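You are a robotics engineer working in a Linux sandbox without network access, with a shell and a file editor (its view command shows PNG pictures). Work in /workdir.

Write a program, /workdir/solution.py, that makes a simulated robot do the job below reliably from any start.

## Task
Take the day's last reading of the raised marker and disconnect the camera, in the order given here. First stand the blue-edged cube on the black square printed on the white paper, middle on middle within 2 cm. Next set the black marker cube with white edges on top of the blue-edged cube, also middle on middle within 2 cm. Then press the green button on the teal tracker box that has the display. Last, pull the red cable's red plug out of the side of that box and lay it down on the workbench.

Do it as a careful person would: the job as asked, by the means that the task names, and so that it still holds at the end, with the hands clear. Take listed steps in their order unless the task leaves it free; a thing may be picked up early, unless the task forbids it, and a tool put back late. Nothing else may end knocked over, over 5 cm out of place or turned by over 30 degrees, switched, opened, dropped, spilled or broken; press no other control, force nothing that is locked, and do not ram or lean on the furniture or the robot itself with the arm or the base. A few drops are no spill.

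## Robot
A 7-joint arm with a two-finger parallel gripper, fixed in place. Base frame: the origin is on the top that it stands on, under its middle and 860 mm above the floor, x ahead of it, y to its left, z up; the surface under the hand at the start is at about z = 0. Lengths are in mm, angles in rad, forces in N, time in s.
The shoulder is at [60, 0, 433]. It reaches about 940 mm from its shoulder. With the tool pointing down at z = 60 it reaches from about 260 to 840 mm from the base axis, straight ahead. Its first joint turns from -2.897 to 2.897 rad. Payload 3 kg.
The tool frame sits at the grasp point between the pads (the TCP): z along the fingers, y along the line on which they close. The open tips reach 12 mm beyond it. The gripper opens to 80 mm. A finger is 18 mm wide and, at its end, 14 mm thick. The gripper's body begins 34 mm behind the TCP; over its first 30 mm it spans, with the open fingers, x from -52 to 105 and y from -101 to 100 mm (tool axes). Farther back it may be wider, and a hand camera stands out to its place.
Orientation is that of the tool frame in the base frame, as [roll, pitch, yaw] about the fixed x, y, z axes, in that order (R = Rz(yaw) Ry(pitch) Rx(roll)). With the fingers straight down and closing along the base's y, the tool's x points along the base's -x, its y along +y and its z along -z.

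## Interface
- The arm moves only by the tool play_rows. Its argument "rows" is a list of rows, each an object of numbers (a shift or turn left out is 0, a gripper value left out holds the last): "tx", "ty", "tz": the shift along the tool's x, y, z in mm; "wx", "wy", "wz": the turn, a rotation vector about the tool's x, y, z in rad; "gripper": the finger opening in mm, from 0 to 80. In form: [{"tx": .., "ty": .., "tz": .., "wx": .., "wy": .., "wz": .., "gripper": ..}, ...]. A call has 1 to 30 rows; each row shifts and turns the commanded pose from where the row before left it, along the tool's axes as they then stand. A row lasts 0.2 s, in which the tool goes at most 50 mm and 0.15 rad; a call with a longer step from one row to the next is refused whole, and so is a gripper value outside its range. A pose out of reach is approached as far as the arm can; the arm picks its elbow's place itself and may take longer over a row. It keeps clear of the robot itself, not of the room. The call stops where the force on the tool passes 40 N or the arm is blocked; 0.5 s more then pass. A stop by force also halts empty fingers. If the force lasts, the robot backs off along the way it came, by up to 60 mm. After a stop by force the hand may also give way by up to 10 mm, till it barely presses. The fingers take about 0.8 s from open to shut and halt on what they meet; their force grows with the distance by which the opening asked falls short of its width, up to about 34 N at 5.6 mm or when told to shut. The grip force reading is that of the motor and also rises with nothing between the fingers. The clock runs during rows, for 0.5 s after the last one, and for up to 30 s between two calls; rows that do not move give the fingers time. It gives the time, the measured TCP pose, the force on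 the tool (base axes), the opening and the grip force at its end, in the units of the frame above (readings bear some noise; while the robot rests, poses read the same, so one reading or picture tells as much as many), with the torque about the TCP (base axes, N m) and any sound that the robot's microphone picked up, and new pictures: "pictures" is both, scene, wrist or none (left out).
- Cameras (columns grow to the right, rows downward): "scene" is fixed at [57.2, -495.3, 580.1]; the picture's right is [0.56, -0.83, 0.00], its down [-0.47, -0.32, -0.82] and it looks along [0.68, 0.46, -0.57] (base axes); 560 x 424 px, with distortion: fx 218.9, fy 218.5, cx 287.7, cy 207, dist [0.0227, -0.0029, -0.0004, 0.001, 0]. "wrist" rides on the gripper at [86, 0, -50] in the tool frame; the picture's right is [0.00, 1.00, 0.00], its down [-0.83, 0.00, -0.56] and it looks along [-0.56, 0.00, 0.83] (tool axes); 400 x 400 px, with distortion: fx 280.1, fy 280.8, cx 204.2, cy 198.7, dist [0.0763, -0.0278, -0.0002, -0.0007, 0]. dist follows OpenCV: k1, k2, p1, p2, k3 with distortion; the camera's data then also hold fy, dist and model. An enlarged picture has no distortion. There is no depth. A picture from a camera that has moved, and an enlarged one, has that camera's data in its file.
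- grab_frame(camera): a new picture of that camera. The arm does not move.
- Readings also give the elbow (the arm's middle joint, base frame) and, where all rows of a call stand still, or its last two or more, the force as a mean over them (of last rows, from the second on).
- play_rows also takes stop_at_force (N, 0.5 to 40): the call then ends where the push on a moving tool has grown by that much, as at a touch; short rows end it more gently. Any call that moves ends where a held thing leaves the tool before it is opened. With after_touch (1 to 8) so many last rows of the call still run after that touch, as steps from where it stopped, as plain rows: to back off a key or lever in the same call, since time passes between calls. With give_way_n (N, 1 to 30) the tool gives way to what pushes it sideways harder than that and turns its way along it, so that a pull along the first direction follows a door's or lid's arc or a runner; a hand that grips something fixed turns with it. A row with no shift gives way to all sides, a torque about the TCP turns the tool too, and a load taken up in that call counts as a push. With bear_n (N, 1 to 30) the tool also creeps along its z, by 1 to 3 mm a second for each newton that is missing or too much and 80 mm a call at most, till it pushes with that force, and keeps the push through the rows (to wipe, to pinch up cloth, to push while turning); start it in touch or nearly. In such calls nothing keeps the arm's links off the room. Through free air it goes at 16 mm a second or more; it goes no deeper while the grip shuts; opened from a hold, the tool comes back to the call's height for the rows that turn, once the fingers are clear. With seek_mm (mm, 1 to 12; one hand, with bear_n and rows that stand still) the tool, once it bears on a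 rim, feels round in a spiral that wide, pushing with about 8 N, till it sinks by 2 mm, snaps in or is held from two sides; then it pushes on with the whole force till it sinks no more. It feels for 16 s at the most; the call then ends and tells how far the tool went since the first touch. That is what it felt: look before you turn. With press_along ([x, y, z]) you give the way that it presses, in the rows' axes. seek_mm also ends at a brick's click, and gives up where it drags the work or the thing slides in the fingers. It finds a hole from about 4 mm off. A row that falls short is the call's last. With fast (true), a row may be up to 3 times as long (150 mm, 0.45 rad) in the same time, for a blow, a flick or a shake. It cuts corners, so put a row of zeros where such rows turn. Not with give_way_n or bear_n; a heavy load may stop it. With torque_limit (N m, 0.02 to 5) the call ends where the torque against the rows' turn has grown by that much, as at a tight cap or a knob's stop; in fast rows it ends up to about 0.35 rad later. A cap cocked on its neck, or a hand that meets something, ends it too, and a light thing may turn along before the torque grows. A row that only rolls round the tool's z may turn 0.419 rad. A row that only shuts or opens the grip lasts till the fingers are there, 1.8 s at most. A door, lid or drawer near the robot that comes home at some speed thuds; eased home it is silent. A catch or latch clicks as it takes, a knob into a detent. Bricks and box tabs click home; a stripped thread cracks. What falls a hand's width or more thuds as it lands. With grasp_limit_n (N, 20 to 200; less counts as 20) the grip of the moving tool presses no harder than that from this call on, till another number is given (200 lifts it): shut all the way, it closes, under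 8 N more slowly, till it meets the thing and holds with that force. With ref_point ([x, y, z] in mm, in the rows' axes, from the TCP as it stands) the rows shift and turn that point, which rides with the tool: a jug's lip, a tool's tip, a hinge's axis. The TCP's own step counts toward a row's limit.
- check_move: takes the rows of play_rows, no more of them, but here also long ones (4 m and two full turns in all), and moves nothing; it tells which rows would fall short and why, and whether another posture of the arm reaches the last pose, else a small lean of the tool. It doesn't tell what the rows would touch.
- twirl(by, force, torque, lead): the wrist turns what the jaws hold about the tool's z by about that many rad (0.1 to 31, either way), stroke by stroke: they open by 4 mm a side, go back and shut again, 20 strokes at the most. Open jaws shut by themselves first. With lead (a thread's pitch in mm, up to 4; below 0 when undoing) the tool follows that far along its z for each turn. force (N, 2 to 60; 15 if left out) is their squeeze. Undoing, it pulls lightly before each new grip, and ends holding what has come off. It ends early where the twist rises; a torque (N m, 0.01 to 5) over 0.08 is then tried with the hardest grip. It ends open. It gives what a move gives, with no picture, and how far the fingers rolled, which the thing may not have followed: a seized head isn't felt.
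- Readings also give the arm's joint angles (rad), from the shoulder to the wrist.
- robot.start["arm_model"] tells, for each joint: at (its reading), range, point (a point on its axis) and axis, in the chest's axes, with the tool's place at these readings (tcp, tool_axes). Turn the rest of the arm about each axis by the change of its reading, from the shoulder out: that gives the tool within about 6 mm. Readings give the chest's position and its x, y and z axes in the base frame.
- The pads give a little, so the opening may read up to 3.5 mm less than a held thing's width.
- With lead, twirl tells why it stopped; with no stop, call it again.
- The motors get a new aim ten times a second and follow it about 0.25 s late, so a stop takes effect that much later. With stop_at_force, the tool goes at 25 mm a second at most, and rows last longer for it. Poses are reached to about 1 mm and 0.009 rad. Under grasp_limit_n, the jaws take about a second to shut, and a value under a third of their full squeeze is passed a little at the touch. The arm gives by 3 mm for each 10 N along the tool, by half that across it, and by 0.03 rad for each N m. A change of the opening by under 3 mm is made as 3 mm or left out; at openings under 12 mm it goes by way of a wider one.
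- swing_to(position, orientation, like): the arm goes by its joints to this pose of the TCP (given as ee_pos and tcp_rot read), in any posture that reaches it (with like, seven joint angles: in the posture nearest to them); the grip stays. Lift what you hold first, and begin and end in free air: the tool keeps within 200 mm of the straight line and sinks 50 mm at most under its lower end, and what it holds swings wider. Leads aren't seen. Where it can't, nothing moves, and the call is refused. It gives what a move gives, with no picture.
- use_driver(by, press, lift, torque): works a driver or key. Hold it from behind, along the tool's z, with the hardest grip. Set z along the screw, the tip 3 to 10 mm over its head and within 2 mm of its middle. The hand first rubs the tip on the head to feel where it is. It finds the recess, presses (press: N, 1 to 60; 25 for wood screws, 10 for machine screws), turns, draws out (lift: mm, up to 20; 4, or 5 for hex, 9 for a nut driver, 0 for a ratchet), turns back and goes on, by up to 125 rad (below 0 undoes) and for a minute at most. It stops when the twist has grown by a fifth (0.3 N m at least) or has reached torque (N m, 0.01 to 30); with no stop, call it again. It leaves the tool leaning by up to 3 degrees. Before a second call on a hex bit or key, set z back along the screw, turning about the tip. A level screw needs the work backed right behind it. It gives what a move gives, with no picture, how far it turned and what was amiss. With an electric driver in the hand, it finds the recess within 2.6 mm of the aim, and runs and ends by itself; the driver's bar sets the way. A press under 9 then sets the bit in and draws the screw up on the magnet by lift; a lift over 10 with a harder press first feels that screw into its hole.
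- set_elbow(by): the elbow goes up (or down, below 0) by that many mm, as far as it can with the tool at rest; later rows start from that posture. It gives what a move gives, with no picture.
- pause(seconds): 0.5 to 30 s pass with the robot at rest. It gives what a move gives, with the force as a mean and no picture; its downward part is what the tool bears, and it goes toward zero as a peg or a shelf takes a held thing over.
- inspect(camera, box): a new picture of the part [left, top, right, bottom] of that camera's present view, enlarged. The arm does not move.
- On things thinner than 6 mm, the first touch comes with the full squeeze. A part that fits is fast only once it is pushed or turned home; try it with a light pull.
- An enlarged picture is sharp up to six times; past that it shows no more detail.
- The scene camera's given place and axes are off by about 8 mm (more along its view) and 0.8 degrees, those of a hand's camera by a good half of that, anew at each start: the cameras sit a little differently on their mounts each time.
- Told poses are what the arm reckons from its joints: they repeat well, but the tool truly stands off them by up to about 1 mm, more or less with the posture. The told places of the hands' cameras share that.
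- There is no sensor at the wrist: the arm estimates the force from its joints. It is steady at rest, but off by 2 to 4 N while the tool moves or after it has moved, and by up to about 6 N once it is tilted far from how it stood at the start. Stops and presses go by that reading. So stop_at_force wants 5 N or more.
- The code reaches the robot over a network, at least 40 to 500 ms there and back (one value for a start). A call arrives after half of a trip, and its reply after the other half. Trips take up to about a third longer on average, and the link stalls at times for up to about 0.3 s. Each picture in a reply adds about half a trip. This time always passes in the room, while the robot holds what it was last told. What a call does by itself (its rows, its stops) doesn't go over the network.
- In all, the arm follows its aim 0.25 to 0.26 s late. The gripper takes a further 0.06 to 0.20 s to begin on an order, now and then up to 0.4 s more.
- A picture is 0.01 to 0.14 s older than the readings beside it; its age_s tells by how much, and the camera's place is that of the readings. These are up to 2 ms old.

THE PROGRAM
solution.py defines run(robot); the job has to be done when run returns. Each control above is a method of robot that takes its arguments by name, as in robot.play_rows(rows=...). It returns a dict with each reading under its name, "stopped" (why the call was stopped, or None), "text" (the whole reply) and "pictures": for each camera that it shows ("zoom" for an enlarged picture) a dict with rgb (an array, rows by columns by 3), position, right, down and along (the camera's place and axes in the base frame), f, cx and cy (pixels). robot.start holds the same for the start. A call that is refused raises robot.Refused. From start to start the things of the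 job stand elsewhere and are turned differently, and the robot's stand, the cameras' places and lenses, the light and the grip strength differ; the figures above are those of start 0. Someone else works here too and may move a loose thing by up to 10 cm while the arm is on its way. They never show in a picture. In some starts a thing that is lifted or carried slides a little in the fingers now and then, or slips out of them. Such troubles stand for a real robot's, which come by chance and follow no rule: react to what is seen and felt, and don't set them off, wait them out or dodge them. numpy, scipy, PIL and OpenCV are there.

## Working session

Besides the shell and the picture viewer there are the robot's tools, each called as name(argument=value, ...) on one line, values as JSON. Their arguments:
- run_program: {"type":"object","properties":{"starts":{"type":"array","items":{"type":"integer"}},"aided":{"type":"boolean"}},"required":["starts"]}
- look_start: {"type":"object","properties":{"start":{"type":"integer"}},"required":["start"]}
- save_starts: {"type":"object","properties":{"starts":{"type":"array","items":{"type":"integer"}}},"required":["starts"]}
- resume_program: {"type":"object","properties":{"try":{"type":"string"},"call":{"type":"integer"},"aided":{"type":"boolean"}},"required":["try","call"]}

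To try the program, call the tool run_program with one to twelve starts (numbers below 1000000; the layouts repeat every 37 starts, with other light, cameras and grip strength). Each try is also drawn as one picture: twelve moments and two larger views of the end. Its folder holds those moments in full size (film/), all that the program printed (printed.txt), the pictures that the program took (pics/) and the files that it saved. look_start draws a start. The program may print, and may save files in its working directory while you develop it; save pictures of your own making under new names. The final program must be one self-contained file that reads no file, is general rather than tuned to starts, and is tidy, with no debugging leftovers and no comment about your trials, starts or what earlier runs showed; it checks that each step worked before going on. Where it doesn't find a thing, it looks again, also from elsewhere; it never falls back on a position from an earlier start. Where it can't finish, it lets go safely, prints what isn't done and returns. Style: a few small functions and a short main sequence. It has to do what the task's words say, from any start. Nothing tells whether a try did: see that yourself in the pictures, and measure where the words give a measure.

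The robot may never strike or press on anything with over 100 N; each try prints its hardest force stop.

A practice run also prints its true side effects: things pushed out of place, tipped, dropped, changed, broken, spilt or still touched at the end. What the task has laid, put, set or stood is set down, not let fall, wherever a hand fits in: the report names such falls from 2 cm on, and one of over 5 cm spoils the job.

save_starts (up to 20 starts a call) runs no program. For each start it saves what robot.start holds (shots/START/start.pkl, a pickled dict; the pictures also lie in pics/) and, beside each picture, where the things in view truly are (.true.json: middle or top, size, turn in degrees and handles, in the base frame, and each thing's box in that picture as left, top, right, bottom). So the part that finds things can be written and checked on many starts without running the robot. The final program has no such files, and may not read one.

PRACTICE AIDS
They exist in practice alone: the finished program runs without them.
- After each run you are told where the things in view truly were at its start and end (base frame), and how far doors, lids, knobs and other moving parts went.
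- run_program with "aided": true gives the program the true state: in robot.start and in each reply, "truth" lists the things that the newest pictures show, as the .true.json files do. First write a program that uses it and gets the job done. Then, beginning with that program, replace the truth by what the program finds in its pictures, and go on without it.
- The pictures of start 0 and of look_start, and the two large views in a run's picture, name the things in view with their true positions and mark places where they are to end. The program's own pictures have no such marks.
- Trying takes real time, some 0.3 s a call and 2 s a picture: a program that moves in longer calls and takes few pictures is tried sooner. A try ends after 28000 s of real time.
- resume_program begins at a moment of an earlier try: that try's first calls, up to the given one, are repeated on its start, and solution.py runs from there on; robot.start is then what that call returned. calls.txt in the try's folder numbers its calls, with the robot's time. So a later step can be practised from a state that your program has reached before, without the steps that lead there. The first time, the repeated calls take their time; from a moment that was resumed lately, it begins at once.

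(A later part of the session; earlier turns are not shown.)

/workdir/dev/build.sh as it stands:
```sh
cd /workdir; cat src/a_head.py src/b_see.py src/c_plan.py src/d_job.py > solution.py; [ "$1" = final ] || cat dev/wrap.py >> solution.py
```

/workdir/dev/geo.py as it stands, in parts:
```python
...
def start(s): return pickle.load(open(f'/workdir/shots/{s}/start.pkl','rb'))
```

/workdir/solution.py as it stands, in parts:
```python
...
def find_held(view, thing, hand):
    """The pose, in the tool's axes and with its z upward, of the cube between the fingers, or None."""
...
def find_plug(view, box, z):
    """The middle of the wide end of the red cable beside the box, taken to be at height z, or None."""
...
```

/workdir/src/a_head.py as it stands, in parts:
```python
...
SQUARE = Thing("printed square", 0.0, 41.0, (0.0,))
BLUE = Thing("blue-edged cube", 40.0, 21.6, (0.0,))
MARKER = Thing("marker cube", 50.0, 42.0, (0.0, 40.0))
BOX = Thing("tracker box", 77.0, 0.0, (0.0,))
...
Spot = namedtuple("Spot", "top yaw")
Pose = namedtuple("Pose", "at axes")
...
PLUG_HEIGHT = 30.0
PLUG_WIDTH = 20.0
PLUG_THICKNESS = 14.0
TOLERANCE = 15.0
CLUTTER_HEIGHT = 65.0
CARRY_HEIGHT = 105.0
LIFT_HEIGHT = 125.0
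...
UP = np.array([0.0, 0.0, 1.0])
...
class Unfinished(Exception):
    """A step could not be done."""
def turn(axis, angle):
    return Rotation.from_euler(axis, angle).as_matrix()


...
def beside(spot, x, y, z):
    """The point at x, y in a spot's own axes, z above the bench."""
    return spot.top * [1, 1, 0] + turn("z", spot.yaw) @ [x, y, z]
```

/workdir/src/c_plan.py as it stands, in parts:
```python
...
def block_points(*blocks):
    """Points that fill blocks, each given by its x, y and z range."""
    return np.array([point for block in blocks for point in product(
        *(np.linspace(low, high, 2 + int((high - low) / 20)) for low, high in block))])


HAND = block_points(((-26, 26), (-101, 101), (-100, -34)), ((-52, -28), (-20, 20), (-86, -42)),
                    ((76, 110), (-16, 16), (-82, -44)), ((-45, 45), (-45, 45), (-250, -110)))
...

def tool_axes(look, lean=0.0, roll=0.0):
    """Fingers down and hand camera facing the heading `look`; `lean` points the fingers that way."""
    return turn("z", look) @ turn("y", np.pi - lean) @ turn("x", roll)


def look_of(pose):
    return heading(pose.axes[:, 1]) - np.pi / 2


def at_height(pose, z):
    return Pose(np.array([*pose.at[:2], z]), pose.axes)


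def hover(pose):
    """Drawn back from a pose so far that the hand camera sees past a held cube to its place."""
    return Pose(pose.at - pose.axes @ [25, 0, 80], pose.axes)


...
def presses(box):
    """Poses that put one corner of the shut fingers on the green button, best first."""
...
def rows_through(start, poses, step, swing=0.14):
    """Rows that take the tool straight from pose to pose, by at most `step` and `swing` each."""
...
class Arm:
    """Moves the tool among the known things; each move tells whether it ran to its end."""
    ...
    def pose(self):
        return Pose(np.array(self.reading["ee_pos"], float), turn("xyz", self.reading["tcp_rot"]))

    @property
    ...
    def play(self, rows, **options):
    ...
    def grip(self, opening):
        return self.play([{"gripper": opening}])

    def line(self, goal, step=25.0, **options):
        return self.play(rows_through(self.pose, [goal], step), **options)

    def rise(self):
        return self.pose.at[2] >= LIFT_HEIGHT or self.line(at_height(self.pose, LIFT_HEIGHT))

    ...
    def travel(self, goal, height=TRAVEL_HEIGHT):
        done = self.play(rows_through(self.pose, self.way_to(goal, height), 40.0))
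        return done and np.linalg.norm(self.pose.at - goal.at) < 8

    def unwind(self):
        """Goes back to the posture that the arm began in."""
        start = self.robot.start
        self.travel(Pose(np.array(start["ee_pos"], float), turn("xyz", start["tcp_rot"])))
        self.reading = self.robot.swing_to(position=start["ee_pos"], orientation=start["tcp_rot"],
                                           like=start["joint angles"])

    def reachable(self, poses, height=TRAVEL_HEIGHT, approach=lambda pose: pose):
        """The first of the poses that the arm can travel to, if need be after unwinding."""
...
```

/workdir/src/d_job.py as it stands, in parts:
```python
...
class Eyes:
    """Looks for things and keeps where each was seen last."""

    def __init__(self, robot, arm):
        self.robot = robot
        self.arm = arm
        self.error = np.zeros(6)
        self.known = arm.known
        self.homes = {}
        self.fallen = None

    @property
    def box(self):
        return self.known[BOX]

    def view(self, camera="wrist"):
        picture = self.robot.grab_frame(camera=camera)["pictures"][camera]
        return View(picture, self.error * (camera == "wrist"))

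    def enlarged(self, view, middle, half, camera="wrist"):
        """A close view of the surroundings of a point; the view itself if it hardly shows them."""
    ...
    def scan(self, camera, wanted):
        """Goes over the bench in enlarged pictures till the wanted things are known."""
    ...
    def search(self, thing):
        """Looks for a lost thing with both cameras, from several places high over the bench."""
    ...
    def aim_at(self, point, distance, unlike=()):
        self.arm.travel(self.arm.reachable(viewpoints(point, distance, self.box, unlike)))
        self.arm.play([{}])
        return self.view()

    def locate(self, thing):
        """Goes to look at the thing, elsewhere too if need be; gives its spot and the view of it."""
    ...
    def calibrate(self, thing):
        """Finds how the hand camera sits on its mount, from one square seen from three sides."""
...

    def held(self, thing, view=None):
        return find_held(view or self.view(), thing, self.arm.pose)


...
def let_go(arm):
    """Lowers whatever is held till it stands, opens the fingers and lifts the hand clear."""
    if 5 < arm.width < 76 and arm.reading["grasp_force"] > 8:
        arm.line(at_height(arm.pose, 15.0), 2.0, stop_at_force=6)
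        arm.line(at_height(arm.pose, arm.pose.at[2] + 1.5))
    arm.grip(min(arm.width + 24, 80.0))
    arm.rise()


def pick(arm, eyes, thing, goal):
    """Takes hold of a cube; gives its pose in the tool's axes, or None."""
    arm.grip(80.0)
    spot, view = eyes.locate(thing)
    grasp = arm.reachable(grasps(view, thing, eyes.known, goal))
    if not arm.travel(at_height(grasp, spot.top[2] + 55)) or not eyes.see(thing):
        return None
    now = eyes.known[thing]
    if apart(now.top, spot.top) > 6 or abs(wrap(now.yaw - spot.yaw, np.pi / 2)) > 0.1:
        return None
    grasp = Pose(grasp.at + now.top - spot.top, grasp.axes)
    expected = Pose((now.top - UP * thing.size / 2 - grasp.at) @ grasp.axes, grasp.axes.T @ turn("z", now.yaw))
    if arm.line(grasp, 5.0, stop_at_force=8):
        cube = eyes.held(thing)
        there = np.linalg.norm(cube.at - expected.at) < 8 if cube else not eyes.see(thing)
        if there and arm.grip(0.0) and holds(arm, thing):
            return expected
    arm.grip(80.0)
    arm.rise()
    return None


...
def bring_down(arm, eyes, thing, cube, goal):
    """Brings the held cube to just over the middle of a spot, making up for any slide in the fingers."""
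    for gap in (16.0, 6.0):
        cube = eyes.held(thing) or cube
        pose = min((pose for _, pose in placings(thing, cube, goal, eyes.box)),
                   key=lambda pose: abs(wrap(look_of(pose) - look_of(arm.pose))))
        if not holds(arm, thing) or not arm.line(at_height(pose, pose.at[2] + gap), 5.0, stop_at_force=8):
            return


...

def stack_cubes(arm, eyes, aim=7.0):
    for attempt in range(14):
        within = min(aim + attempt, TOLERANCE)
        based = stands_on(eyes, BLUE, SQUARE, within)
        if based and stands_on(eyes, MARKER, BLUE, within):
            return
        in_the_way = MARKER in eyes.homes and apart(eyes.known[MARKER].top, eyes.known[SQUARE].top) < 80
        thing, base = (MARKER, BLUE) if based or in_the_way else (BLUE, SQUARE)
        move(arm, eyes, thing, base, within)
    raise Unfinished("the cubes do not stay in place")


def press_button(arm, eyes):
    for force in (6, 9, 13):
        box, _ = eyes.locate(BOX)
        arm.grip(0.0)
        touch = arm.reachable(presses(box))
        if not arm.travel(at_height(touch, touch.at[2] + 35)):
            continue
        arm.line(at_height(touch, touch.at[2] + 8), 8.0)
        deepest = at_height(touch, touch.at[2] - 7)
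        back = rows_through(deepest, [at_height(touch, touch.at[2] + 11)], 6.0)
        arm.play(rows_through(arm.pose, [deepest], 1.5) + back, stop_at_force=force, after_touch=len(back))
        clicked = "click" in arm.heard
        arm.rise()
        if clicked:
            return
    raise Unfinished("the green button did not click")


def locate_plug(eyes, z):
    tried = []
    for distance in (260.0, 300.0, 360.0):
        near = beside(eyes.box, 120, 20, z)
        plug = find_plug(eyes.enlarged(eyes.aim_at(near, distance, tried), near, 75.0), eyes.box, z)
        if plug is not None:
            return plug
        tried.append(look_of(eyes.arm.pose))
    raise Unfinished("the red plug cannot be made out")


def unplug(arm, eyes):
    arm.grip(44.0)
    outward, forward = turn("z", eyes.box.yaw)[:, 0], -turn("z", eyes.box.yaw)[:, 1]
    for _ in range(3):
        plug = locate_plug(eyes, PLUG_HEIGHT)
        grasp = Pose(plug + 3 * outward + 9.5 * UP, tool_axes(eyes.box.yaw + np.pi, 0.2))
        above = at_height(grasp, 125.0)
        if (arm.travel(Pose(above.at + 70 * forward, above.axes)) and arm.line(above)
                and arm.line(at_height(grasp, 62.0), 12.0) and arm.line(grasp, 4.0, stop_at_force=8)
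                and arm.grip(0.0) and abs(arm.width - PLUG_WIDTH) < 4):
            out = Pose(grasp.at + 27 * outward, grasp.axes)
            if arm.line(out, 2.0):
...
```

run_program(starts=[799,208,468,728,397,917,326,846,255,515,1035,775])

```text
start 799: the program ran to its end; ended at 162 s after 121 calls; force stops 0; side effects: none; picture: runs/031_start799/film.png
truly, at the start (base frame, mm): test cube middle [337.0, 332.0, 20.0], turned -83.0 degrees; printed target top [313.0, -176.0, 0.0], turned -135.0 degrees; marker cube middle [446.0, 258.0, 25.0], turned -147.0 degrees; camera plug middle [782.0, 124.0, 30.0], turned -45.0 degrees; lens cover middle [665.0, -111.0, 292.0], turned to 170.0 degrees (shut 0.0, open 170.0); focus ring middle [719.0, -105.0, 273.0], turned to 60.0 degrees (shut 0.0, open 120.0); paper sheet middle [368.0, -126.0, 0.0], its own corners [[397.0, 48.0, 0.0], [193.0, -142.0, 1.0], [340.0, -300.0, 0.0], [544.0, -110.0, 1.0]], 100% lying open
truly, at the end (base frame, mm): test cube middle [312.0, -177.0, 20.0], turned -137.0 degrees; printed target top [313.0, -177.0, 0.0], turned -135.0 degrees; marker cube middle [312.0, -177.0, 65.0], turned 133.0 degrees; camera plug middle [740.0, 120.0, 11.0], turned -38.0 degrees; paper sheet middle [368.0, -127.0, 0.0], its own corners [[395.0, 48.0, 0.0], [192.0, -144.0, 1.0], [340.0, -301.0, 0.0], [543.0, -110.0, 1.0]], 100% lying open; lens cover middle [665.0, -111.0, 292.0], turned to 170.0 degrees (shut 0.0, open 170.0); camera cable middle [625.0, -208.0, 61.0]; sensor plug middle [237.0, -435.0, 6.0], turned -9.0 degrees; focus ring middle [719.0, -105.0, 273.0], turned to 60.0 degrees (shut 0.0, open 120.0)
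truly, parts that move: lens cover turns from 0 (shut) to 170 (open) degrees: 170 at the start, 170 to 170 on the way, 170 at the end; focus ring turns from 0 (shut) to 120 (open) degrees: 60 at the start, 60 to 60 on the way, 60 at the end; capture button slides from 0 (shut) to 3 (open) mm: -0 at the start, -0 to -0 on the way, -0 at the end; mode dial turns from 0 (shut) to 60 (open) degrees: 0 at the start, 0 to 0 on the way, 0 at the end; tracker power switch turns from -7 (shut) to 7 (open) degrees: 7 at the start, 7 to 7 on the way, 7 at the end; clear button slides from 0 (shut) to 3 (open) mm: -0 at the start, -0 to -0 on the way, -0 at the end
pics 44 cpu 6 {'post': (11, 106), 'box': (11, 104), 'stand': (81, 45)} | #93 heard click; #106 heard pop

start 208: the program ran to its end; ended at 149 s after 128 calls; force stops 0; side effects: none; picture: runs/031_start208/film.png
truly, at the start (base frame, mm): test cube middle [587.0, 171.0, 20.0], turned -174.0 degrees; printed target top [196.0, -246.0, 0.0], turned 180.0 degrees; marker cube middle [362.0, 91.0, 25.0], turned 48.0 degrees; capture button middle [840.0, -336.0, 76.0], slid to -0.0 (shut 0.0, open 3.0); camera plug middle [740.0, -365.0, 30.0], turned -90.0 degrees; paper sheet middle [271.0, -250.0, 0.0], its own corners [[415.0, -147.0, 0.0], [135.0, -137.0, 1.0], [128.0, -353.0, 0.0], [407.0, -362.0, 1.0]], 100% lying open
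truly, at the end (base frame, mm): test cube middle [196.0, -245.0, 21.0], turned -2.0 degrees; printed target top [196.0, -246.0, 0.0], turned 180.0 degrees; marker cube middle [197.0, -245.0, 65.0], turned -93.0 degrees; camera plug middle [707.0, -339.0, 11.0], turned -83.0 degrees; paper sheet middle [271.0, -250.0, 0.0], its own corners [[414.0, -147.0, 0.0], [135.0, -137.0, 1.0], [128.0, -352.0, 0.0], [407.0, -362.0, 1.0]], 100% lying open; lens cover middle [491.0, -448.0, 292.0], turned to 170.0 degrees (shut 0.0, open 170.0); camera cable middle [394.0, -490.0, 61.0]; focus ring middle [533.0, -483.0, 273.0], turned to 60.0 degrees (shut 0.0, open 120.0)
truly, parts that move: capture button slides from 0 (shut) to 3 (open) mm: -0 at the start, -0 to -0 on the way, -0 at the end; mode dial turns from 0 (shut) to 60 (open) degrees: 0 at the start, 0 to 0 on the way, 0 at the end; clear button slides from 0 (shut) to 3 (open) mm: -0 at the start, -0 to -0 on the way, -0 at the end; tracker power switch turns from -7 (shut) to 7 (open) degrees: 7 at the start, 7 to 7 on the way, 7 at the end; lens cover turns from 0 (shut) to 170 (open) degrees: 170 at the start, 170 to 170 on the way, 170 at the end; focus ring turns from 0 (shut) to 120 (open) degrees: 60 at the start, 60 to 60 on the way, 60 at the end
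pics 50 cpu 8 {'post': (11, 113), 'box': (11, 100), 'stand': (32, 51)} | #100 heard click; #113 heard pop

start 468: the program ran to its end; ended at 193 s after 130 calls; force stops 0; side effects: none; picture: runs/031_start468/film.png
truly, at the start (base frame, mm): test cube middle [386.0, -357.0, 20.0], turned 60.0 degrees; printed target top [742.0, -182.0, 0.0], turned -45.0 degrees; marker cube middle [500.0, -578.0, 25.0], turned 146.0 degrees; capture button middle [351.0, 337.0, 76.0], slid to -0.0 (shut 0.0, open 3.0); camera plug middle [441.0, 287.0, 30.0], turned 45.0 degrees; focus ring middle [671.0, 224.0, 273.0], turned to 60.0 degrees (shut 0.0, open 120.0); lens cover middle [676.0, 170.0, 292.0], turned to 170.0 degrees (shut 0.0, open 170.0); clear button middle [382.0, 306.0, 76.0], slid to -0.0 (shut 0.0, open 3.0); mode dial middle [312.0, 375.0, 84.0], turned to 0.0 degrees (shut 0.0, open 60.0); square peg middle [288.0, 214.0, 30.0], turned -40.0 degrees; square peg middle [244.0, 258.0, 30.0], turned -45.0 degrees; test cube middle [482.0, 14.0, 20.0], turned -33.0 degrees; square peg middle [204.0, 298.0, 30.0], turned -50.0 degrees; calibration board middle [273.0, 52.0, 9.0], turned -41.0 degrees
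truly, at the end (base frame, mm): test cube middle [743.0, -182.0, 20.0], turned 44.0 degrees; printed target top [742.0, -182.0, 0.0], turned -45.0 degrees; marker cube middle [744.0, -182.0, 65.0], turned -136.0 degrees; camera plug middle [449.0, 250.0, 11.0], turned 50.0 degrees; paper sheet middle [692.0, -127.0, 0.0], its own corners [[518.0, -98.0, 0.0], [708.0, -302.0, 1.0], [866.0, -155.0, 0.0], [676.0, 49.0, 1.0]], 100% lying open; lens cover middle [676.0, 170.0, 292.0], turned to 170.0 degrees (shut 0.0, open 170.0); sensor plug middle [1001.0, -258.0, 6.0], turned 81.0 degrees; camera cable middle [775.0, 131.0, 61.0]; focus ring middle [671.0, 224.0, 273.0], turned to 60.0 degrees (shut 0.0, open 120.0); test cube middle [482.0, 14.0, 20.0], turned -33.0 degrees
truly, parts that move: capture button slides from 0 (shut) to 3 (open) mm: -0 at the start, -0 to -0 on the way, -0 at the end; focus ring turns from 0 (shut) to 120 (open) degrees: 60 at the start, 60 to 60 on the way, 60 at the end; lens cover turns from 0 (shut) to 170 (open) degrees: 170 at the start, 170 to 170 on the way, 170 at the end; clear button slides from 0 (shut) to 3 (open) mm: -0 at the start, -0 to -0 on the way, -0 at the end; mode dial turns from 0 (shut) to 60 (open) degrees: 0 at the start, 0 to 0 on the way, 0 at the end; tracker power switch turns from -7 (shut) to 7 (open) degrees: 7 at the start, 7 to 7 on the way, 7 at the end
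pics 53 cpu 7 {'post': (10, 115), 'box': (11, 113), 'stand': (132, 102)} | #102 heard click; #115 heard pop

start 728: the program ran to its end; ended at 155 s after 125 calls; force stops 0; side effects: none; picture: runs/031_start728/film.png
truly, at the start (base frame, mm): test cube middle [298.0, -230.0, 20.0], turned 165.0 degrees; printed target top [777.0, -217.0, 0.0], turned -45.0 degrees; marker cube middle [665.0, -496.0, 25.0], turned -75.0 degrees; capture button middle [386.0, 301.0, 76.0], slid to -0.0 (shut 0.0, open 3.0); camera plug middle [477.0, 251.0, 30.0], turned 45.0 degrees; test cube middle [375.0, -64.0, 30.0], turned -20.0 degrees; lens cover middle [712.0, 134.0, 292.0], turned to 170.0 degrees (shut 0.0, open 170.0); test cube middle [481.0, 14.0, 20.0], turned -33.0 degrees; focus ring middle [707.0, 189.0, 273.0], turned to 60.0 degrees (shut 0.0, open 120.0); calibration board middle [272.0, 53.0, 9.0], turned -41.0 degrees
truly, at the end (base frame, mm): test cube middle [780.0, -217.0, 20.0], turned -46.0 degrees; printed target top [780.0, -216.0, 0.0], turned -44.0 degrees; marker cube middle [778.0, -215.0, 65.0], turned -45.0 degrees; capture button middle [386.0, 301.0, 76.0], slid to -0.0 (shut 0.0, open 3.0); camera plug middle [482.0, 212.0, 11.0], turned 52.0 degrees; paper sheet middle [729.0, -161.0, 0.0], its own corners [[554.0, -135.0, 0.0], [748.0, -337.0, 1.0], [903.0, -188.0, 0.0], [710.0, 14.0, 1.0]], 100% lying open; lens cover middle [712.0, 134.0, 292.0], turned to 170.0 degrees (shut 0.0, open 170.0); camera cable middle [810.0, 96.0, 61.0]; focus ring middle [707.0, 189.0, 273.0], turned to 60.0 degrees (shut 0.0, open 120.0); sensor plug middle [1037.0, -293.0, 6.0], turned 81.0 degrees; test cube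 middle [481.0, 14.0, 20.0], turned -33.0 degrees
truly, parts that move: capture button slides from 0 (shut) to 3 (open) mm: -0 at the start, -0 to -0 on the way, -0 at the end; lens cover turns from 0 (shut) to 170 (open) degrees: 170 at the start, 170 to 170 on the way, 170 at the end; focus ring turns from 0 (shut) to 120 (open) degrees: 60 at the start, 60 to 60 on the way, 60 at the end; mode dial turns from 0 (shut) to 60 (open) degrees: 0 at the start, 0 to 0 on the way, 0 at the end; clear button slides from 0 (shut) to 3 (open) mm: -0 at the start, -0 to -0 on the way, -0 at the end; tracker power switch turns from -7 (shut) to 7 (open) degrees: 7 at the start, 7 to 7 on the way, 7 at the end
pics 48 cpu 6 {'post': (11, 110), 'box': (12, 108), 'stand': (74, 38)} | #97 heard click; #110 heard pop

start 397: the program ran to its end; ended at 160 s after 127 calls; force stops 0; side effects: none; picture: runs/031_start397/film.png
truly, at the start (base frame, mm): test cube middle [325.0, -260.0, 20.0], turned 134.0 degrees; printed target top [742.0, -182.0, 0.0], turned -45.0 degrees; marker cube middle [370.0, -425.0, 25.0], turned -52.0 degrees; camera plug middle [441.0, 287.0, 30.0], turned 45.0 degrees; lens cover middle [676.0, 170.0, 292.0], turned to 170.0 degrees (shut 0.0, open 170.0); focus ring middle [671.0, 224.0, 273.0], turned to 60.0 degrees (shut 0.0, open 120.0); test cube middle [432.0, 63.0, 20.0], turned -33.0 degrees; camera cable middle [759.0, 132.0, 63.0]; test cube middle [326.0, -15.0, 30.0], turned -20.0 degrees
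truly, at the end (base frame, mm): test cube middle [745.0, -183.0, 20.0], turned -137.0 degrees; printed target top [743.0, -182.0, 0.0], turned -45.0 degrees; marker cube middle [743.0, -183.0, 65.0], turned -137.0 degrees; camera plug middle [447.0, 245.0, 11.0], turned 52.0 degrees; paper sheet middle [693.0, -127.0, 0.0], its own corners [[519.0, -99.0, 0.0], [710.0, -302.0, 1.0], [867.0, -155.0, 0.0], [676.0, 49.0, 1.0]], 100% lying open; lens cover middle [676.0, 170.0, 292.0], turned to 170.0 degrees (shut 0.0, open 170.0); sensor plug middle [1001.0, -258.0, 6.0], turned 81.0 degrees; camera cable middle [775.0, 131.0, 61.0]; focus ring middle [671.0, 224.0, 273.0], turned to 60.0 degrees (shut 0.0, open 120.0)
truly, parts that move: lens cover turns from 0 (shut) to 170 (open) degrees: 170 at the start, 170 to 170 on the way, 170 at the end; focus ring turns from 0 (shut) to 120 (open) degrees: 60 at the start, 60 to 60 on the way, 60 at the end; capture button slides from 0 (shut) to 3 (open) mm: -0 at the start, -0 to -0 on the way, -0 at the end; clear button slides from 0 (shut) to 3 (open) mm: -0 at the start, -0 to -0 on the way, -0 at the end; mode dial turns from 0 (shut) to 60 (open) degrees: 0 at the start, 0 to 0 on the way, 0 at the end; tracker power switch turns from -7 (shut) to 7 (open) degrees: 7 at the start, 7 to 7 on the way, 7 at the end
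pics 50 cpu 7 {'post': (10, 112), 'box': (12, 110), 'stand': (105, 40)} | #99 heard click; #112 heard pop

start 917: the program ran to its end; ended at 178 s after 126 calls; force stops 0; side effects: none; picture: runs/031_start917/film.png
truly, at the start (base frame, mm): test cube middle [610.0, -321.0, 20.0], turned -78.0 degrees; printed target top [742.0, -182.0, 0.0], turned -45.0 degrees; marker cube middle [574.0, -512.0, 25.0], turned 135.0 degrees; capture button middle [351.0, 337.0, 76.0], slid to -0.0 (shut 0.0, open 3.0); camera plug middle [441.0, 287.0, 30.0], turned 45.0 degrees; focus ring middle [671.0, 224.0, 273.0], turned to 60.0 degrees (shut 0.0, open 120.0); lens cover middle [676.0, 170.0, 292.0], turned to 170.0 degrees (shut 0.0, open 170.0); clear button middle [382.0, 306.0, 76.0], slid to -0.0 (shut 0.0, open 3.0); mode dial middle [312.0, 375.0, 84.0], turned to 0.0 degrees (shut 0.0, open 60.0); tracker power switch middle [277.0, 410.0, 81.0], turned to 7.0 degrees (shut -7.0, open 7.0); square peg middle [286.0, 216.0, 30.0], turned -40.0 degrees; square peg middle [242.0, 260.0, 30.0], turned -45.0 degrees; square peg middle [201.0, 301.0, 30.0], turned -50.0 degrees; test cube middle [479.0, 16.0, 20.0], turned -33.0 degrees; calibration board middle [271.0, 55.0, 9.0], turned -41.0 degrees
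truly, at the end (base frame, mm): test cube middle [744.0, -182.0, 20.0], turned -47.0 degrees; printed target top [743.0, -180.0, 0.0], turned -45.0 degrees; marker cube middle [744.0, -182.0, 65.0], turned 133.0 degrees; camera plug middle [448.0, 248.0, 11.0], turned 51.0 degrees; paper sheet middle [693.0, -125.0, 0.0], its own corners [[519.0, -97.0, 0.0], [710.0, -300.0, 1.0], [867.0, -153.0, 0.0], [676.0, 51.0, 1.0]], 100% lying open; lens cover middle [676.0, 170.0, 292.0], turned to 170.0 degrees (shut 0.0, open 170.0); sensor plug middle [1001.0, -258.0, 6.0], turned 81.0 degrees; camera cable middle [775.0, 130.0, 61.0]; focus ring middle [671.0, 224.0, 273.0], turned to 60.0 degrees (shut 0.0, open 120.0); test cube middle [479.0, 16.0, 20.0], turned -33.0 degrees
truly, parts that move: capture button slides from 0 (shut) to 3 (open) mm: -0 at the start, -0 to -0 on the way, -0 at the end; focus ring turns from 0 (shut) to 120 (open) degrees: 60 at the start, 60 to 60 on the way, 60 at the end; lens cover turns from 0 (shut) to 170 (open) degrees: 170 at the start, 170 to 170 on the way, 170 at the end; clear button slides from 0 (shut) to 3 (open) mm: -0 at the start, -0 to -0 on the way, -0 at the end; mode dial turns from 0 (shut) to 60 (open) degrees: 0 at the start, 0 to 0 on the way, 0 at the end; tracker power switch turns from -7 (shut) to 7 (open) degrees: 7 at the start, 7 to 7 on the way, 7 at the end
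pics 49 cpu 7 {'post': (10, 111), 'box': (11, 109), 'stand': (132, 98)} | #98 heard click; #111 heard pop

start 326: the program ran to its end; ended at 192 s after 125 calls; force stops 0; side effects: none; picture: runs/031_start326/film.png
truly, at the start (base frame, mm): test cube middle [417.0, -168.0, 20.0], turned -144.0 degrees; printed target top [742.0, -182.0, 0.0], turned -45.0 degrees; marker cube middle [406.0, -359.0, 25.0], turned 119.0 degrees; camera plug middle [441.0, 287.0, 30.0], turned 45.0 degrees; lens cover middle [676.0, 170.0, 292.0], turned to 170.0 degrees (shut 0.0, open 170.0); focus ring middle [671.0, 224.0, 273.0], turned to 60.0 degrees (shut 0.0, open 120.0); test cube middle [416.0, 79.0, 20.0], turned -33.0 degrees; test cube middle [310.0, 2.0, 30.0], turned -20.0 degrees; camera cable middle [759.0, 132.0, 63.0]
truly, at the end (base frame, mm): test cube middle [744.0, -182.0, 20.0], turned -137.0 degrees; printed target top [745.0, -182.0, 0.0], turned -45.0 degrees; marker cube middle [742.0, -182.0, 65.0], turned 133.0 degrees; camera plug middle [448.0, 246.0, 11.0], turned 50.0 degrees; paper sheet middle [695.0, -127.0, 0.0], its own corners [[520.0, -100.0, 0.0], [712.0, -303.0, 1.0], [869.0, -155.0, 0.0], [677.0, 48.0, 1.0]], 100% lying open; lens cover middle [676.0, 170.0, 292.0], turned to 170.0 degrees (shut 0.0, open 170.0); camera cable middle [774.0, 130.0, 61.0]; sensor plug middle [1001.0, -258.0, 6.0], turned 81.0 degrees; focus ring middle [671.0, 224.0, 273.0], turned to 60.0 degrees (shut 0.0, open 120.0)
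truly, parts that move: lens cover turns from 0 (shut) to 170 (open) degrees: 170 at the start, 170 to 170 on the way, 170 at the end; focus ring turns from 0 (shut) to 120 (open) degrees: 60 at the start, 60 to 60 on the way, 60 at the end; capture button slides from 0 (shut) to 3 (open) mm: -0 at the start, -0 to -0 on the way, -0 at the end; clear button slides from 0 (shut) to 3 (open) mm: -0 at the start, -0 to -0 on the way, -0 at the end; mode dial turns from 0 (shut) to 60 (open) degrees: 0 at the start, 0 to 0 on the way, 0 at the end; tracker power switch turns from -7 (shut) to 7 (open) degrees: 7 at the start, 7 to 7 on the way, 7 at the end
pics 48 cpu 8 {'post': (11, 110), 'box': (13, 108), 'stand': (131, 97)} | #97 heard click; #110 heard pop

start 846: the program ran to its end; ended at 160 s after 127 calls; force stops 0; side effects: none; picture: runs/031_start846/film.png
truly, at the start (base frame, mm): test cube middle [473.0, 112.0, 20.0], turned -166.0 degrees; printed target top [196.0, -246.0, 0.0], turned 180.0 degrees; marker cube middle [357.0, 143.0, 25.0], turned 139.0 degrees; capture button middle [840.0, -336.0, 76.0], slid to -0.0 (shut 0.0, open 3.0); camera plug middle [740.0, -365.0, 30.0], turned -90.0 degrees; lens cover middle [491.0, -448.0, 292.0], turned to 170.0 degrees (shut 0.0, open 170.0); focus ring middle [533.0, -483.0, 273.0], turned to 60.0 degrees (shut 0.0, open 120.0)
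truly, at the end (base frame, mm): test cube middle [197.0, -246.0, 21.0], turned 88.0 degrees; printed target top [196.0, -246.0, 0.0], turned 180.0 degrees; marker cube middle [197.0, -246.0, 66.0], turned 88.0 degrees; camera plug middle [708.0, -342.0, 11.0], turned -85.0 degrees; paper sheet middle [271.0, -250.0, 0.0], its own corners [[415.0, -147.0, 0.0], [136.0, -137.0, 1.0], [128.0, -353.0, 0.0], [407.0, -363.0, 1.0]], 100% lying open; lens cover middle [491.0, -448.0, 292.0], turned to 170.0 degrees (shut 0.0, open 170.0); camera cable middle [394.0, -489.0, 61.0]; focus ring middle [533.0, -483.0, 273.0], turned to 60.0 degrees (shut 0.0, open 120.0)
truly, parts that move: capture button slides from 0 (shut) to 3 (open) mm: -0 at the start, -0 to -0 on the way, -0 at the end; lens cover turns from 0 (shut) to 170 (open) degrees: 170 at the start, 170 to 170 on the way, 170 at the end; focus ring turns from 0 (shut) to 120 (open) degrees: 60 at the start, 60 to 60 on the way, 60 at the end; mode dial turns from 0 (shut) to 60 (open) degrees: 0 at the start, 0 to 0 on the way, 0 at the end; tracker power switch turns from -7 (shut) to 7 (open) degrees: 7 at the start, 7 to 7 on the way, 7 at the end; clear button slides from 0 (shut) to 3 (open) mm: -0 at the start, -0 to -0 on the way, -0 at the end
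pics 50 cpu 9 {'post': (11, 112), 'box': (11, 99), 'stand': (36, 81)} | #99 heard click; #112 heard pop

start 255: the program ran to its end; ended at 169 s after 122 calls; force stops 0; side effects: none; picture: runs/031_start255/film.png
truly, at the start (base frame, mm): test cube middle [377.0, -50.0, 20.0], turned 33.0 degrees; printed target top [742.0, -182.0, 0.0], turned -45.0 degrees; marker cube middle [452.0, -208.0, 25.0], turned 44.0 degrees; capture button middle [351.0, 337.0, 76.0], slid to -0.0 (shut 0.0, open 3.0); camera plug middle [441.0, 287.0, 30.0], turned 45.0 degrees; focus ring middle [671.0, 224.0, 273.0], turned to 60.0 degrees (shut 0.0, open 120.0); clear button middle [382.0, 306.0, 76.0], slid to -0.0 (shut 0.0, open 3.0); lens cover middle [676.0, 170.0, 292.0], turned to 170.0 degrees (shut 0.0, open 170.0); mode dial middle [312.0, 375.0, 84.0], turned to 0.0 degrees (shut 0.0, open 60.0); test cube middle [375.0, 184.0, 20.0], turned -33.0 degrees; square peg middle [182.0, 384.0, 30.0], turned -40.0 degrees; test cube middle [269.0, 106.0, 30.0], turned -20.0 degrees; tracker plug middle [228.0, 582.0, 99.0], turned -45.0 degrees; tracker cord middle [235.0, 527.0, 20.0]; calibration board middle [166.0, 223.0, 9.0], turned -41.0 degrees; square peg middle [137.0, 429.0, 30.0], turned -45.0 degrees
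truly, at the end (base frame, mm): test cube middle [743.0, -183.0, 21.0], turned 43.0 degrees; printed target top [742.0, -182.0, 0.0], turned -45.0 degrees; marker cube middle [743.0, -184.0, 66.0], turned 44.0 degrees; camera plug middle [446.0, 248.0, 11.0], turned 50.0 degrees; paper sheet middle [692.0, -126.0, 0.0], its own corners [[518.0, -98.0, 0.0], [709.0, -302.0, 1.0], [866.0, -154.0, 0.0], [675.0, 49.0, 1.0]], 100% lying open; lens cover middle [676.0, 170.0, 292.0], turned to 170.0 degrees (shut 0.0, open 170.0); sensor plug middle [1001.0, -258.0, 6.0], turned 81.0 degrees; camera cable middle [773.0, 130.0, 61.0]; focus ring middle [671.0, 224.0, 273.0], turned to 60.0 degrees (shut 0.0, open 120.0)
truly, parts that move: capture button slides from 0 (shut) to 3 (open) mm: -0 at the start, -0 to -0 on the way, -0 at the end; focus ring turns from 0 (shut) to 120 (open) degrees: 60 at the start, 60 to 60 on the way, 60 at the end; clear button slides from 0 (shut) to 3 (open) mm: -0 at the start, -0 to -0 on the way, -0 at the end; lens cover turns from 0 (shut) to 170 (open) degrees: 170 at the start, 170 to 170 on the way, 170 at the end; mode dial turns from 0 (shut) to 60 (open) degrees: 0 at the start, 0 to 0 on the way, 0 at the end; tracker power switch turns from -7 (shut) to 7 (open) degrees: 7 at the start, 7 to 7 on the way, 7 at the end
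pics 45 cpu 6 {'post': (11, 107), 'box': (13, 105), 'stand': (132, 94)} | #94 heard click; #107 heard pop

start 515: the program ran to its end; ended at 187 s after 125 calls; force stops 0; side effects: none; picture: runs/031_start515/film.png
truly, at the start (base frame, mm): test cube middle [281.0, -179.0, 20.0], turned -105.0 degrees; printed target top [742.0, -182.0, 0.0], turned -45.0 degrees; marker cube middle [390.0, -431.0, 25.0], turned -33.0 degrees; capture button middle [351.0, 337.0, 76.0], slid to -0.0 (shut 0.0, open 3.0); camera plug middle [441.0, 287.0, 30.0], turned 45.0 degrees; focus ring middle [671.0, 224.0, 273.0], turned to 60.0 degrees (shut 0.0, open 120.0); lens cover middle [676.0, 170.0, 292.0], turned to 170.0 degrees (shut 0.0, open 170.0); clear button middle [382.0, 306.0, 76.0], slid to -0.0 (shut 0.0, open 3.0); mode dial middle [312.0, 375.0, 84.0], turned to 0.0 degrees (shut 0.0, open 60.0); test cube middle [370.0, 180.0, 20.0], turned -33.0 degrees; test cube middle [264.0, 102.0, 30.0], turned -20.0 degrees
truly, at the end (base frame, mm): test cube middle [743.0, -183.0, 20.0], turned -47.0 degrees; printed target top [746.0, -184.0, 0.0], turned -45.0 degrees; marker cube middle [744.0, -182.0, 65.0], turned 44.0 degrees; camera plug middle [449.0, 249.0, 11.0], turned 50.0 degrees; paper sheet middle [695.0, -129.0, 0.0], its own corners [[521.0, -102.0, 0.0], [712.0, -305.0, 1.0], [869.0, -157.0, 0.0], [678.0, 46.0, 1.0]], 100% lying open; lens cover middle [676.0, 170.0, 292.0], turned to 170.0 degrees (shut 0.0, open 170.0); sensor plug middle [1001.0, -258.0, 6.0], turned 81.0 degrees; camera cable middle [775.0, 131.0, 61.0]; focus ring middle [671.0, 224.0, 273.0], turned to 60.0 degrees (shut 0.0, open 120.0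)
truly, parts that move: capture button slides from 0 (shut) to 3 (open) mm: -0 at the start, -0 to -0 on the way, -0 at the end; focus ring turns from 0 (shut) to 120 (open) degrees: 60 at the start, 60 to 60 on the way, 60 at the end; lens cover turns from 0 (shut) to 170 (open) degrees: 170 at the start, 170 to 170 on the way, 170 at the end; clear button slides from 0 (shut) to 3 (open) mm: -0 at the start, -0 to -0 on the way, -0 at the end; mode dial turns from 0 (shut) to 60 (open) degrees: 0 at the start, 0 to 0 on the way, 0 at the end; tracker power switch turns from -7 (shut) to 7 (open) degrees: 7 at the start, 7 to 7 on the way, 7 at the end
pics 48 cpu 7 {'post': (11, 110), 'box': (12, 109), 'stand': (39, 38)} | #97 heard click; #110 heard pop

start 1035: the program ran to its end; ended at 144 s after 125 calls; force stops 0; side effects: none; picture: runs/031_start1035/film.png
truly, at the start (base frame, mm): test cube middle [380.0, -181.0, 20.0], turned -161.0 degrees; printed target top [742.0, -182.0, 0.0], turned -45.0 degrees; marker cube middle [457.0, -407.0, 25.0], turned 48.0 degrees; camera plug middle [442.0, 287.0, 30.0], turned 45.0 degrees
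truly, at the end (base frame, mm): test cube middle [742.0, -182.0, 20.0], turned -47.0 degrees; printed target top [744.0, -182.0, 0.0], turned -45.0 degrees; marker cube middle [742.0, -182.0, 65.0], turned 43.0 degrees; camera plug middle [449.0, 248.0, 11.0], turned 51.0 degrees; paper sheet middle [693.0, -127.0, 0.0], its own corners [[519.0, -99.0, 0.0], [710.0, -303.0, 1.0], [868.0, -155.0, 0.0], [676.0, 48.0, 1.0]], 100% lying open; lens cover middle [676.0, 170.0, 292.0], turned to 170.0 degrees (shut 0.0, open 170.0); camera cable middle [775.0, 131.0, 61.0]; sensor plug middle [1001.0, -258.0, 6.0], turned 81.0 degrees; focus ring middle [671.0, 224.0, 273.0], turned to 60.0 degrees (shut 0.0, open 120.0)
truly, parts that move: capture button slides from 0 (shut) to 3 (open) mm: -0 at the start, -0 to -0 on the way, -0 at the end; mode dial turns from 0 (shut) to 60 (open) degrees: 0 at the start, 0 to 0 on the way, 0 at the end; tracker power switch turns from -7 (shut) to 7 (open) degrees: 7 at the start, 7 to 7 on the way, 7 at the end; clear button slides from 0 (shut) to 3 (open) mm: -0 at the start, -0 to -0 on the way, -0 at the end; lens cover turns from 0 (shut) to 170 (open) degrees: 170 at the start, 170 to 170 on the way, 170 at the end; focus ring turns from 0 (shut) to 120 (open) degrees: 60 at the start, 60 to 60 on the way, 60 at the end
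pics 46 cpu 6 {'post': (11, 110), 'box': (12, 108), 'stand': (131, 97)} | #97 heard click; #110 heard pop

start 775: the program ran to its end; ended at 154 s after 127 calls; force stops 0; side effects: none; picture: runs/031_start775/film.png
truly, at the start (base frame, mm): test cube middle [239.0, 519.0, 20.0], turned 118.0 degrees; printed target top [313.0, -35.0, 0.0], turned -135.0 degrees; marker cube middle [37.0, 323.0, 25.0], turned 117.0 degrees; capture button middle [831.0, 357.0, 76.0], slid to -0.0 (shut 0.0, open 3.0); camera plug middle [782.0, 266.0, 30.0], turned -45.0 degrees
truly, at the end (base frame, mm): test cube middle [313.0, -34.0, 21.0], turned -18.0 degrees; printed target top [313.0, -35.0, 0.0], turned -135.0 degrees; marker cube middle [314.0, -34.0, 66.0], turned -17.0 degrees; capture button middle [831.0, 357.0, 76.0], slid to -0.0 (shut 0.0, open 3.0); camera plug middle [740.0, 261.0, 11.0], turned -39.0 degrees; paper sheet middle [368.0, 15.0, 0.0], its own corners [[397.0, 189.0, 0.0], [193.0, -1.0, 1.0], [340.0, -159.0, 0.0], [544.0, 31.0, 1.0]], 100% lying open; lens cover middle [665.0, 31.0, 292.0], turned to 170.0 degrees (shut 0.0, open 170.0); camera cable middle [625.0, -67.0, 61.0]; sensor plug middle [237.0, -294.0, 6.0], turned -9.0 degrees; focus ring middle [719.0, 36.0, 273.0], turned to 60.0 degrees (shut 0.0, open 120.0)
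truly, parts that move: capture button slides from 0 (shut) to 3 (open) mm: -0 at the start, -0 to -0 on the way, -0 at the end; focus ring turns from 0 (shut) to 120 (open) degrees: 60 at the start, 60 to 60 on the way, 60 at the end; clear button slides from 0 (shut) to 3 (open) mm: -0 at the start, -0 to -0 on the way, -0 at the end; mode dial turns from 0 (shut) to 60 (open) degrees: 0 at the start, 0 to 0 on the way, 0 at the end; tracker power switch turns from -7 (shut) to 7 (open) degrees: 7 at the start, 7 to 7 on the way, 7 at the end; lens cover turns from 0 (shut) to 170 (open) degrees: 170 at the start, 170 to 170 on the way, 170 at the end
pics 50 cpu 6 {'post': (10, 112), 'box': (11, 99), 'stand': (11, 72)} | #99 heard click; #112 heard pop
```

```bash
cd /workdir && cat > dev/disp.py <<'EOF'
import sys,glob,cv2,numpy as np
rows=[]
for d in sys.argv[1:]:
    fs=sorted(glob.glob(f'runs/{d}/pics/*_wrist.png'))[-4:-1]
    ims=[]
    for f in fs:
        im=cv2.imread(f); b,g,r=[im[...,i].astype(int) for i in range(3)]
        m=np.uint8((g>170)&(g-r>25)&(g-b>25)); m=cv2.morphologyEx(m,cv2.MORPH_CLOSE,np.ones((15,15)))
        n,l,st,c=cv2.connectedComponentsWithStats(m)
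        k=1+np.argmax(st[1:,2:4].max(axis=1)) if n>1 else 0
        x,y=c[k].astype(int); p=cv2.copyMakeBorder(im,110,110,110,110,0)
        t=p[y+40:y+180,x:x+220][::-1,::-1].copy(); cv2.putText(t,d[9:]+' '+f[-13:-10],(2,12),0,.4,(0,0,255),1); ims.append(t)
    rows.append(np.hstack(ims))
cv2.imwrite('dev/v.png',np.vstack([np.hstack(rows[i:i+2]) for i in range(0,len(rows),2)]))
EOF
python3 dev/disp.py 031_start799 031_start208 031_start468 031_start728 031_start846 031_start775 031_start255 031_start1035
```

```text
(no output)
```

View /workdir/dev/v.png

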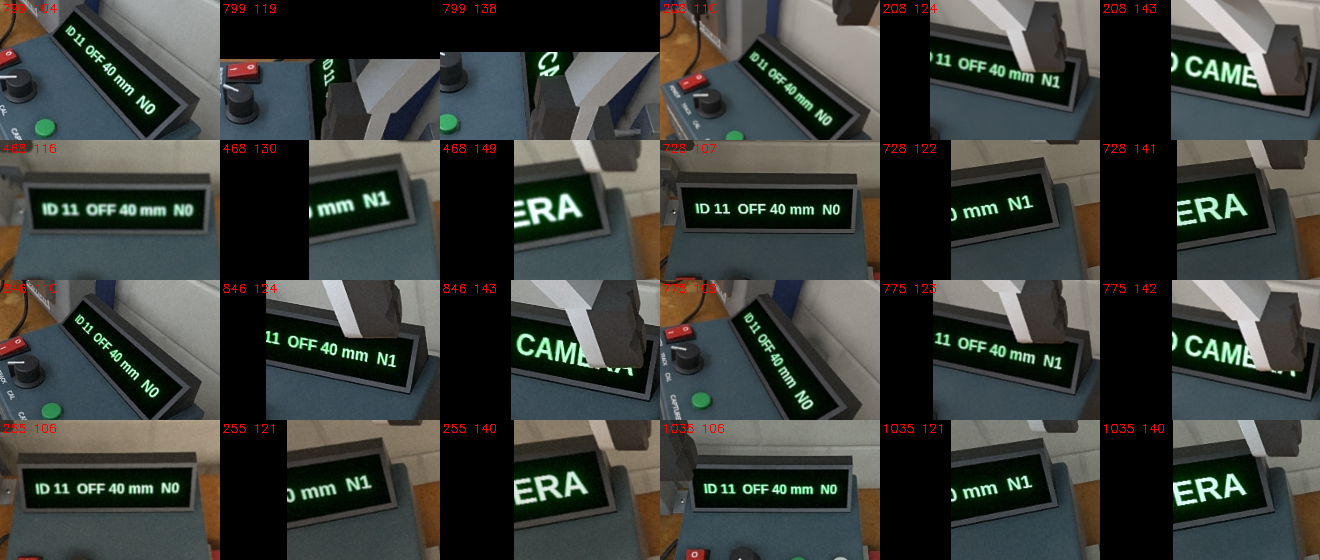

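```bash
cd /workdir && cp -r src old/src_v3 && python3 - <<'EOF'
def rep(old,new):
    global s
    assert s.count(old)==1, old
    s=s.replace(old,new)
p='src/c_plan.py'; s=open(p).read()
rep('''def hover(pose):
    """Drawn back from a pose so far that the hand camera sees past a held cube to its place."""
    return Pose(pose.at - pose.axes @ [25, 0, 80], pose.axes)
''','''def shifted(pose, vector):
    return Pose(pose.at + vector, pose.axes)


def hover(pose):
    """Drawn back from a pose so far that the hand camera sees past a held cube to its place."""
    return shifted(pose, pose.axes @ [-25, 0, -80])
''')
rep('''    return Pose(np.array([*pose.at[:2], z]), pose.axes)
''','''    return Pose(np.array([*pose.at[:2], z]), pose.axes)
''')
rep('''def tool_axes(look, lean=0.0, roll=0.0):''','''def pose_in(reading):
    return Pose(np.array(reading["ee_pos"], float), turn("xyz", reading["tcp_rot"]))


def tool_axes(look, lean=0.0, roll=0.0):''')
rep('''        return Pose(np.array(self.reading["ee_pos"], float), turn("xyz", self.reading["tcp_rot"]))
''','''        return pose_in(self.reading)
''')
rep('''        self.travel(Pose(np.array(start["ee_pos"], float), turn("xyz", start["tcp_rot"])))
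''','''        self.travel(pose_in(start))
''')
rep('''HAND = block_points(''','''# The hand's outline in the tool's axes: body, cable gland, camera and wrist; then the fingers.
HAND = block_points(''')
s=s.replace('body, cable gland, camera and wrist','body, camera and wrist')
open(p,'w').write(s)

p='src/d_job.py'; s=open(p).read()
rep('''    """Looks for things and keeps where each was seen last."""

    def __init__(self, robot, arm):
        self.robot = robot
        self.arm = arm
        self.error = np.zeros(6)
        self.known = arm.known
''','''    """Looks for things; keeps where each was seen last, where each cube came from, and which one fell."""

    def __init__(self, robot, arm, known):
        self.robot = robot
        self.arm = arm
        self.error = np.zeros(6)
        self.known = known
''')
rep('''    def held(self, thing, view=None):
        return find_held(view or self.view(), thing, self.arm.pose)
''','''    def held(self, thing):
        return find_held(self.view(), thing, self.arm.pose)
''')
rep('''    """Lowers whatever is held till it stands, opens the fingers and lifts the hand clear."""''',
    '''    """Lowers whatever is held till it stands, eases off, opens the fingers and lifts the hand clear."""''')
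rep('''        arm.line(at_height(arm.pose, arm.pose.at[2] + 1.5))
''','''        arm.line(shifted(arm.pose, 1.5 * UP))
''')
rep('''    grasp = Pose(grasp.at + now.top - spot.top, grasp.axes)
''','''    grasp = shifted(grasp, now.top - spot.top)
''')
rep('''arm.line(at_height(pose, pose.at[2] + gap), 5.0''','''arm.line(shifted(pose, gap * UP), 5.0''')
rep('''def stack_cubes(arm, eyes, aim=7.0):
''','''def stack_cubes(arm, eyes, aim=7.0):
    """Moves whichever cube is due till both are seen in place."""
''')
a=s.index('def press_button'); 
s=s[:a]+'''def press_button(arm, eyes):
    """Presses the green button, a little harder each time, till it clicks."""
    for force in (6, 9, 13):
        box, _ = eyes.locate(BOX)
        arm.grip(0.0)
        touch = arm.reachable(presses(box))
        if not arm.travel(shifted(touch, 35 * UP)):
            continue
        arm.line(shifted(touch, 8 * UP), 8.0)
        deepest = shifted(touch, -7 * UP)
        back = rows_through(deepest, [shifted(touch, 11 * UP)], 6.0)
        arm.play(rows_through(arm.pose, [deepest], 1.5) + back, stop_at_force=force, after_touch=len(back))
        clicked = "click" in arm.heard
        arm.rise()
        if clicked:
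            return
    raise Unfinished("the green button did not click")


def locate_plug(eyes, z):
    tried = []
    for distance in (260.0, 300.0, 360.0):
        near = beside(eyes.box, 120, 20, z)
        plug = find_plug(eyes.enlarged(eyes.aim_at(near, distance, tried), near, 75.0), eyes.box, z)
        if plug is not None:
            return plug
        tried.append(look_of(eyes.arm.pose))
    raise Unfinished("the red plug cannot be made out")


def take_plug(arm, grasp, front):
    """Comes in from the box's front, clear of the camera post; tells whether the fingers hold the plug."""
    above = at_height(grasp, LIFT_HEIGHT)
    return (arm.travel(shifted(above, 70 * front)) and arm.line(above)
            and arm.line(shifted(grasp, 22 * UP), 12.0) and arm.line(grasp, 4.0, stop_at_force=8)
            and arm.grip(0.0) and abs(arm.width - PLUG_WIDTH) < 4)


def draw_and_lay(arm, grasp, outward, front):
    """Pulls the plug straight out, then lowers it to the bench as far as its cable lets it."""
    out = shifted(grasp, 27 * outward)
    if arm.line(out, 2.0):
        aside = shifted(out, 6 * outward + 22 * front)
        arm.line(shifted(aside, -10 * UP), 5.0, stop_at_force=10)
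        arm.line(shifted(aside, (PLUG_THICKNESS / 2 - PLUG_HEIGHT - 1) * UP), 1.5, stop_at_force=5)


def unplug(arm, eyes):
    outward, front = (turn("z", eyes.box.yaw) * [1, -1, 1]).T[:2]
    arm.grip(PLUG_OPENING)
    for _ in range(3):
        plug = locate_plug(eyes, PLUG_HEIGHT)
        grasp = Pose(plug + 3 * outward + 9.5 * UP, tool_axes(eyes.box.yaw + np.pi, 0.2))
        if take_plug(arm, grasp, front):
            draw_and_lay(arm, grasp, outward, front)
        arm.grip(PLUG_OPENING)
        arm.rise()
        arm.line(shifted(arm.pose, 70 * front))
        if (locate_plug(eyes, PLUG_THICKNESS / 2) - plug) @ outward > 15:
            return
    raise Unfinished("the red plug is still in its socket")


def check_stack(arm, eyes):
    eyes.locate(MARKER)
    stack_cubes(arm, eyes, aim=TOLERANCE)


def survey(arm, eyes):
    """Finds the box and the square, and the hand camera's error."""
    eyes.scan("scene", [SQUARE, BLUE, MARKER, BOX])
    for thing in (BOX, SQUARE):
        if thing not in eyes.known:
            eyes.search(thing)
    for thing in (BLUE, BLUE, SQUARE):
        if eyes.calibrate(thing):
            return


def run(robot):
    known = {}
    arm = Arm(robot, known)
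    eyes = Eyes(robot, arm, known)
    steps = [survey, stack_cubes, press_button, unplug, check_stack]
    try:
        while steps:
            steps[0](arm, eyes)
            steps.pop(0)
    except (Unfinished, robot.Refused) as trouble:
        let_go(arm)
        print("Not done:", ", ".join(step.__name__.replace("_", " ") for step in steps), "-", trouble)
'''
rep('''    outward, front = (turn("z", eyes.box.yaw) * [1, -1, 1]).T[:2]
''','''    outward, front = turn("z", eyes.box.yaw) @ [1, 0, 0], turn("z", eyes.box.yaw) @ [0, -1, 0]
''')
rep('''"""Pulls the plug straight out, then lowers it to the bench as far as its cable lets it."""''','''"""Pulls the plug straight out, then lowers it till it meets the bench."""''')
open(p,'w').write(s)
p='src/a_head.py'; s=open(p).read()
rep('''PLUG_THICKNESS = 14.0
''','''PLUG_THICKNESS = 14.0
PLUG_OPENING = 44.0
''')
open(p,'w').write(s)
EOF
sh dev/build.sh final; python3 - <<'EOF'
import ast,re
src=open('/workdir/solution.py').read(); t=ast.parse(src)
names=[n.name for n in ast.walk(t) if isinstance(n,(ast.FunctionDef,ast.ClassDef))]+[x.id for n in t.body if isinstance(n,ast.Assign) for x in n.targets]
print('unused',[n for n in names if len(re.findall(r'\b'+n+r'\b',src))<2], len(src.splitlines()), max(map(len,src.splitlines())))
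EOF
sh dev/build.sh; cat >> solution.py <<'EOF'

# practice-only: the square is mis-seen until the marker has been picked
_ft = find_tag; _state = {'picks': 0}; _pk = pick
def find_tag(view, thing):
    r = _ft(view, thing)
    if r and thing is SQUARE and _state['picks'] < 2: r = (Spot(r[0].top + [-30, 55, 0], r[0].yaw), r[1])
    return r
def pick(*a):
    r = _pk(*a); _state['picks'] += bool(r); print('pick', a[2].name, bool(r)); return r
EOF
```

```text
unused ['run'] 895 118
```

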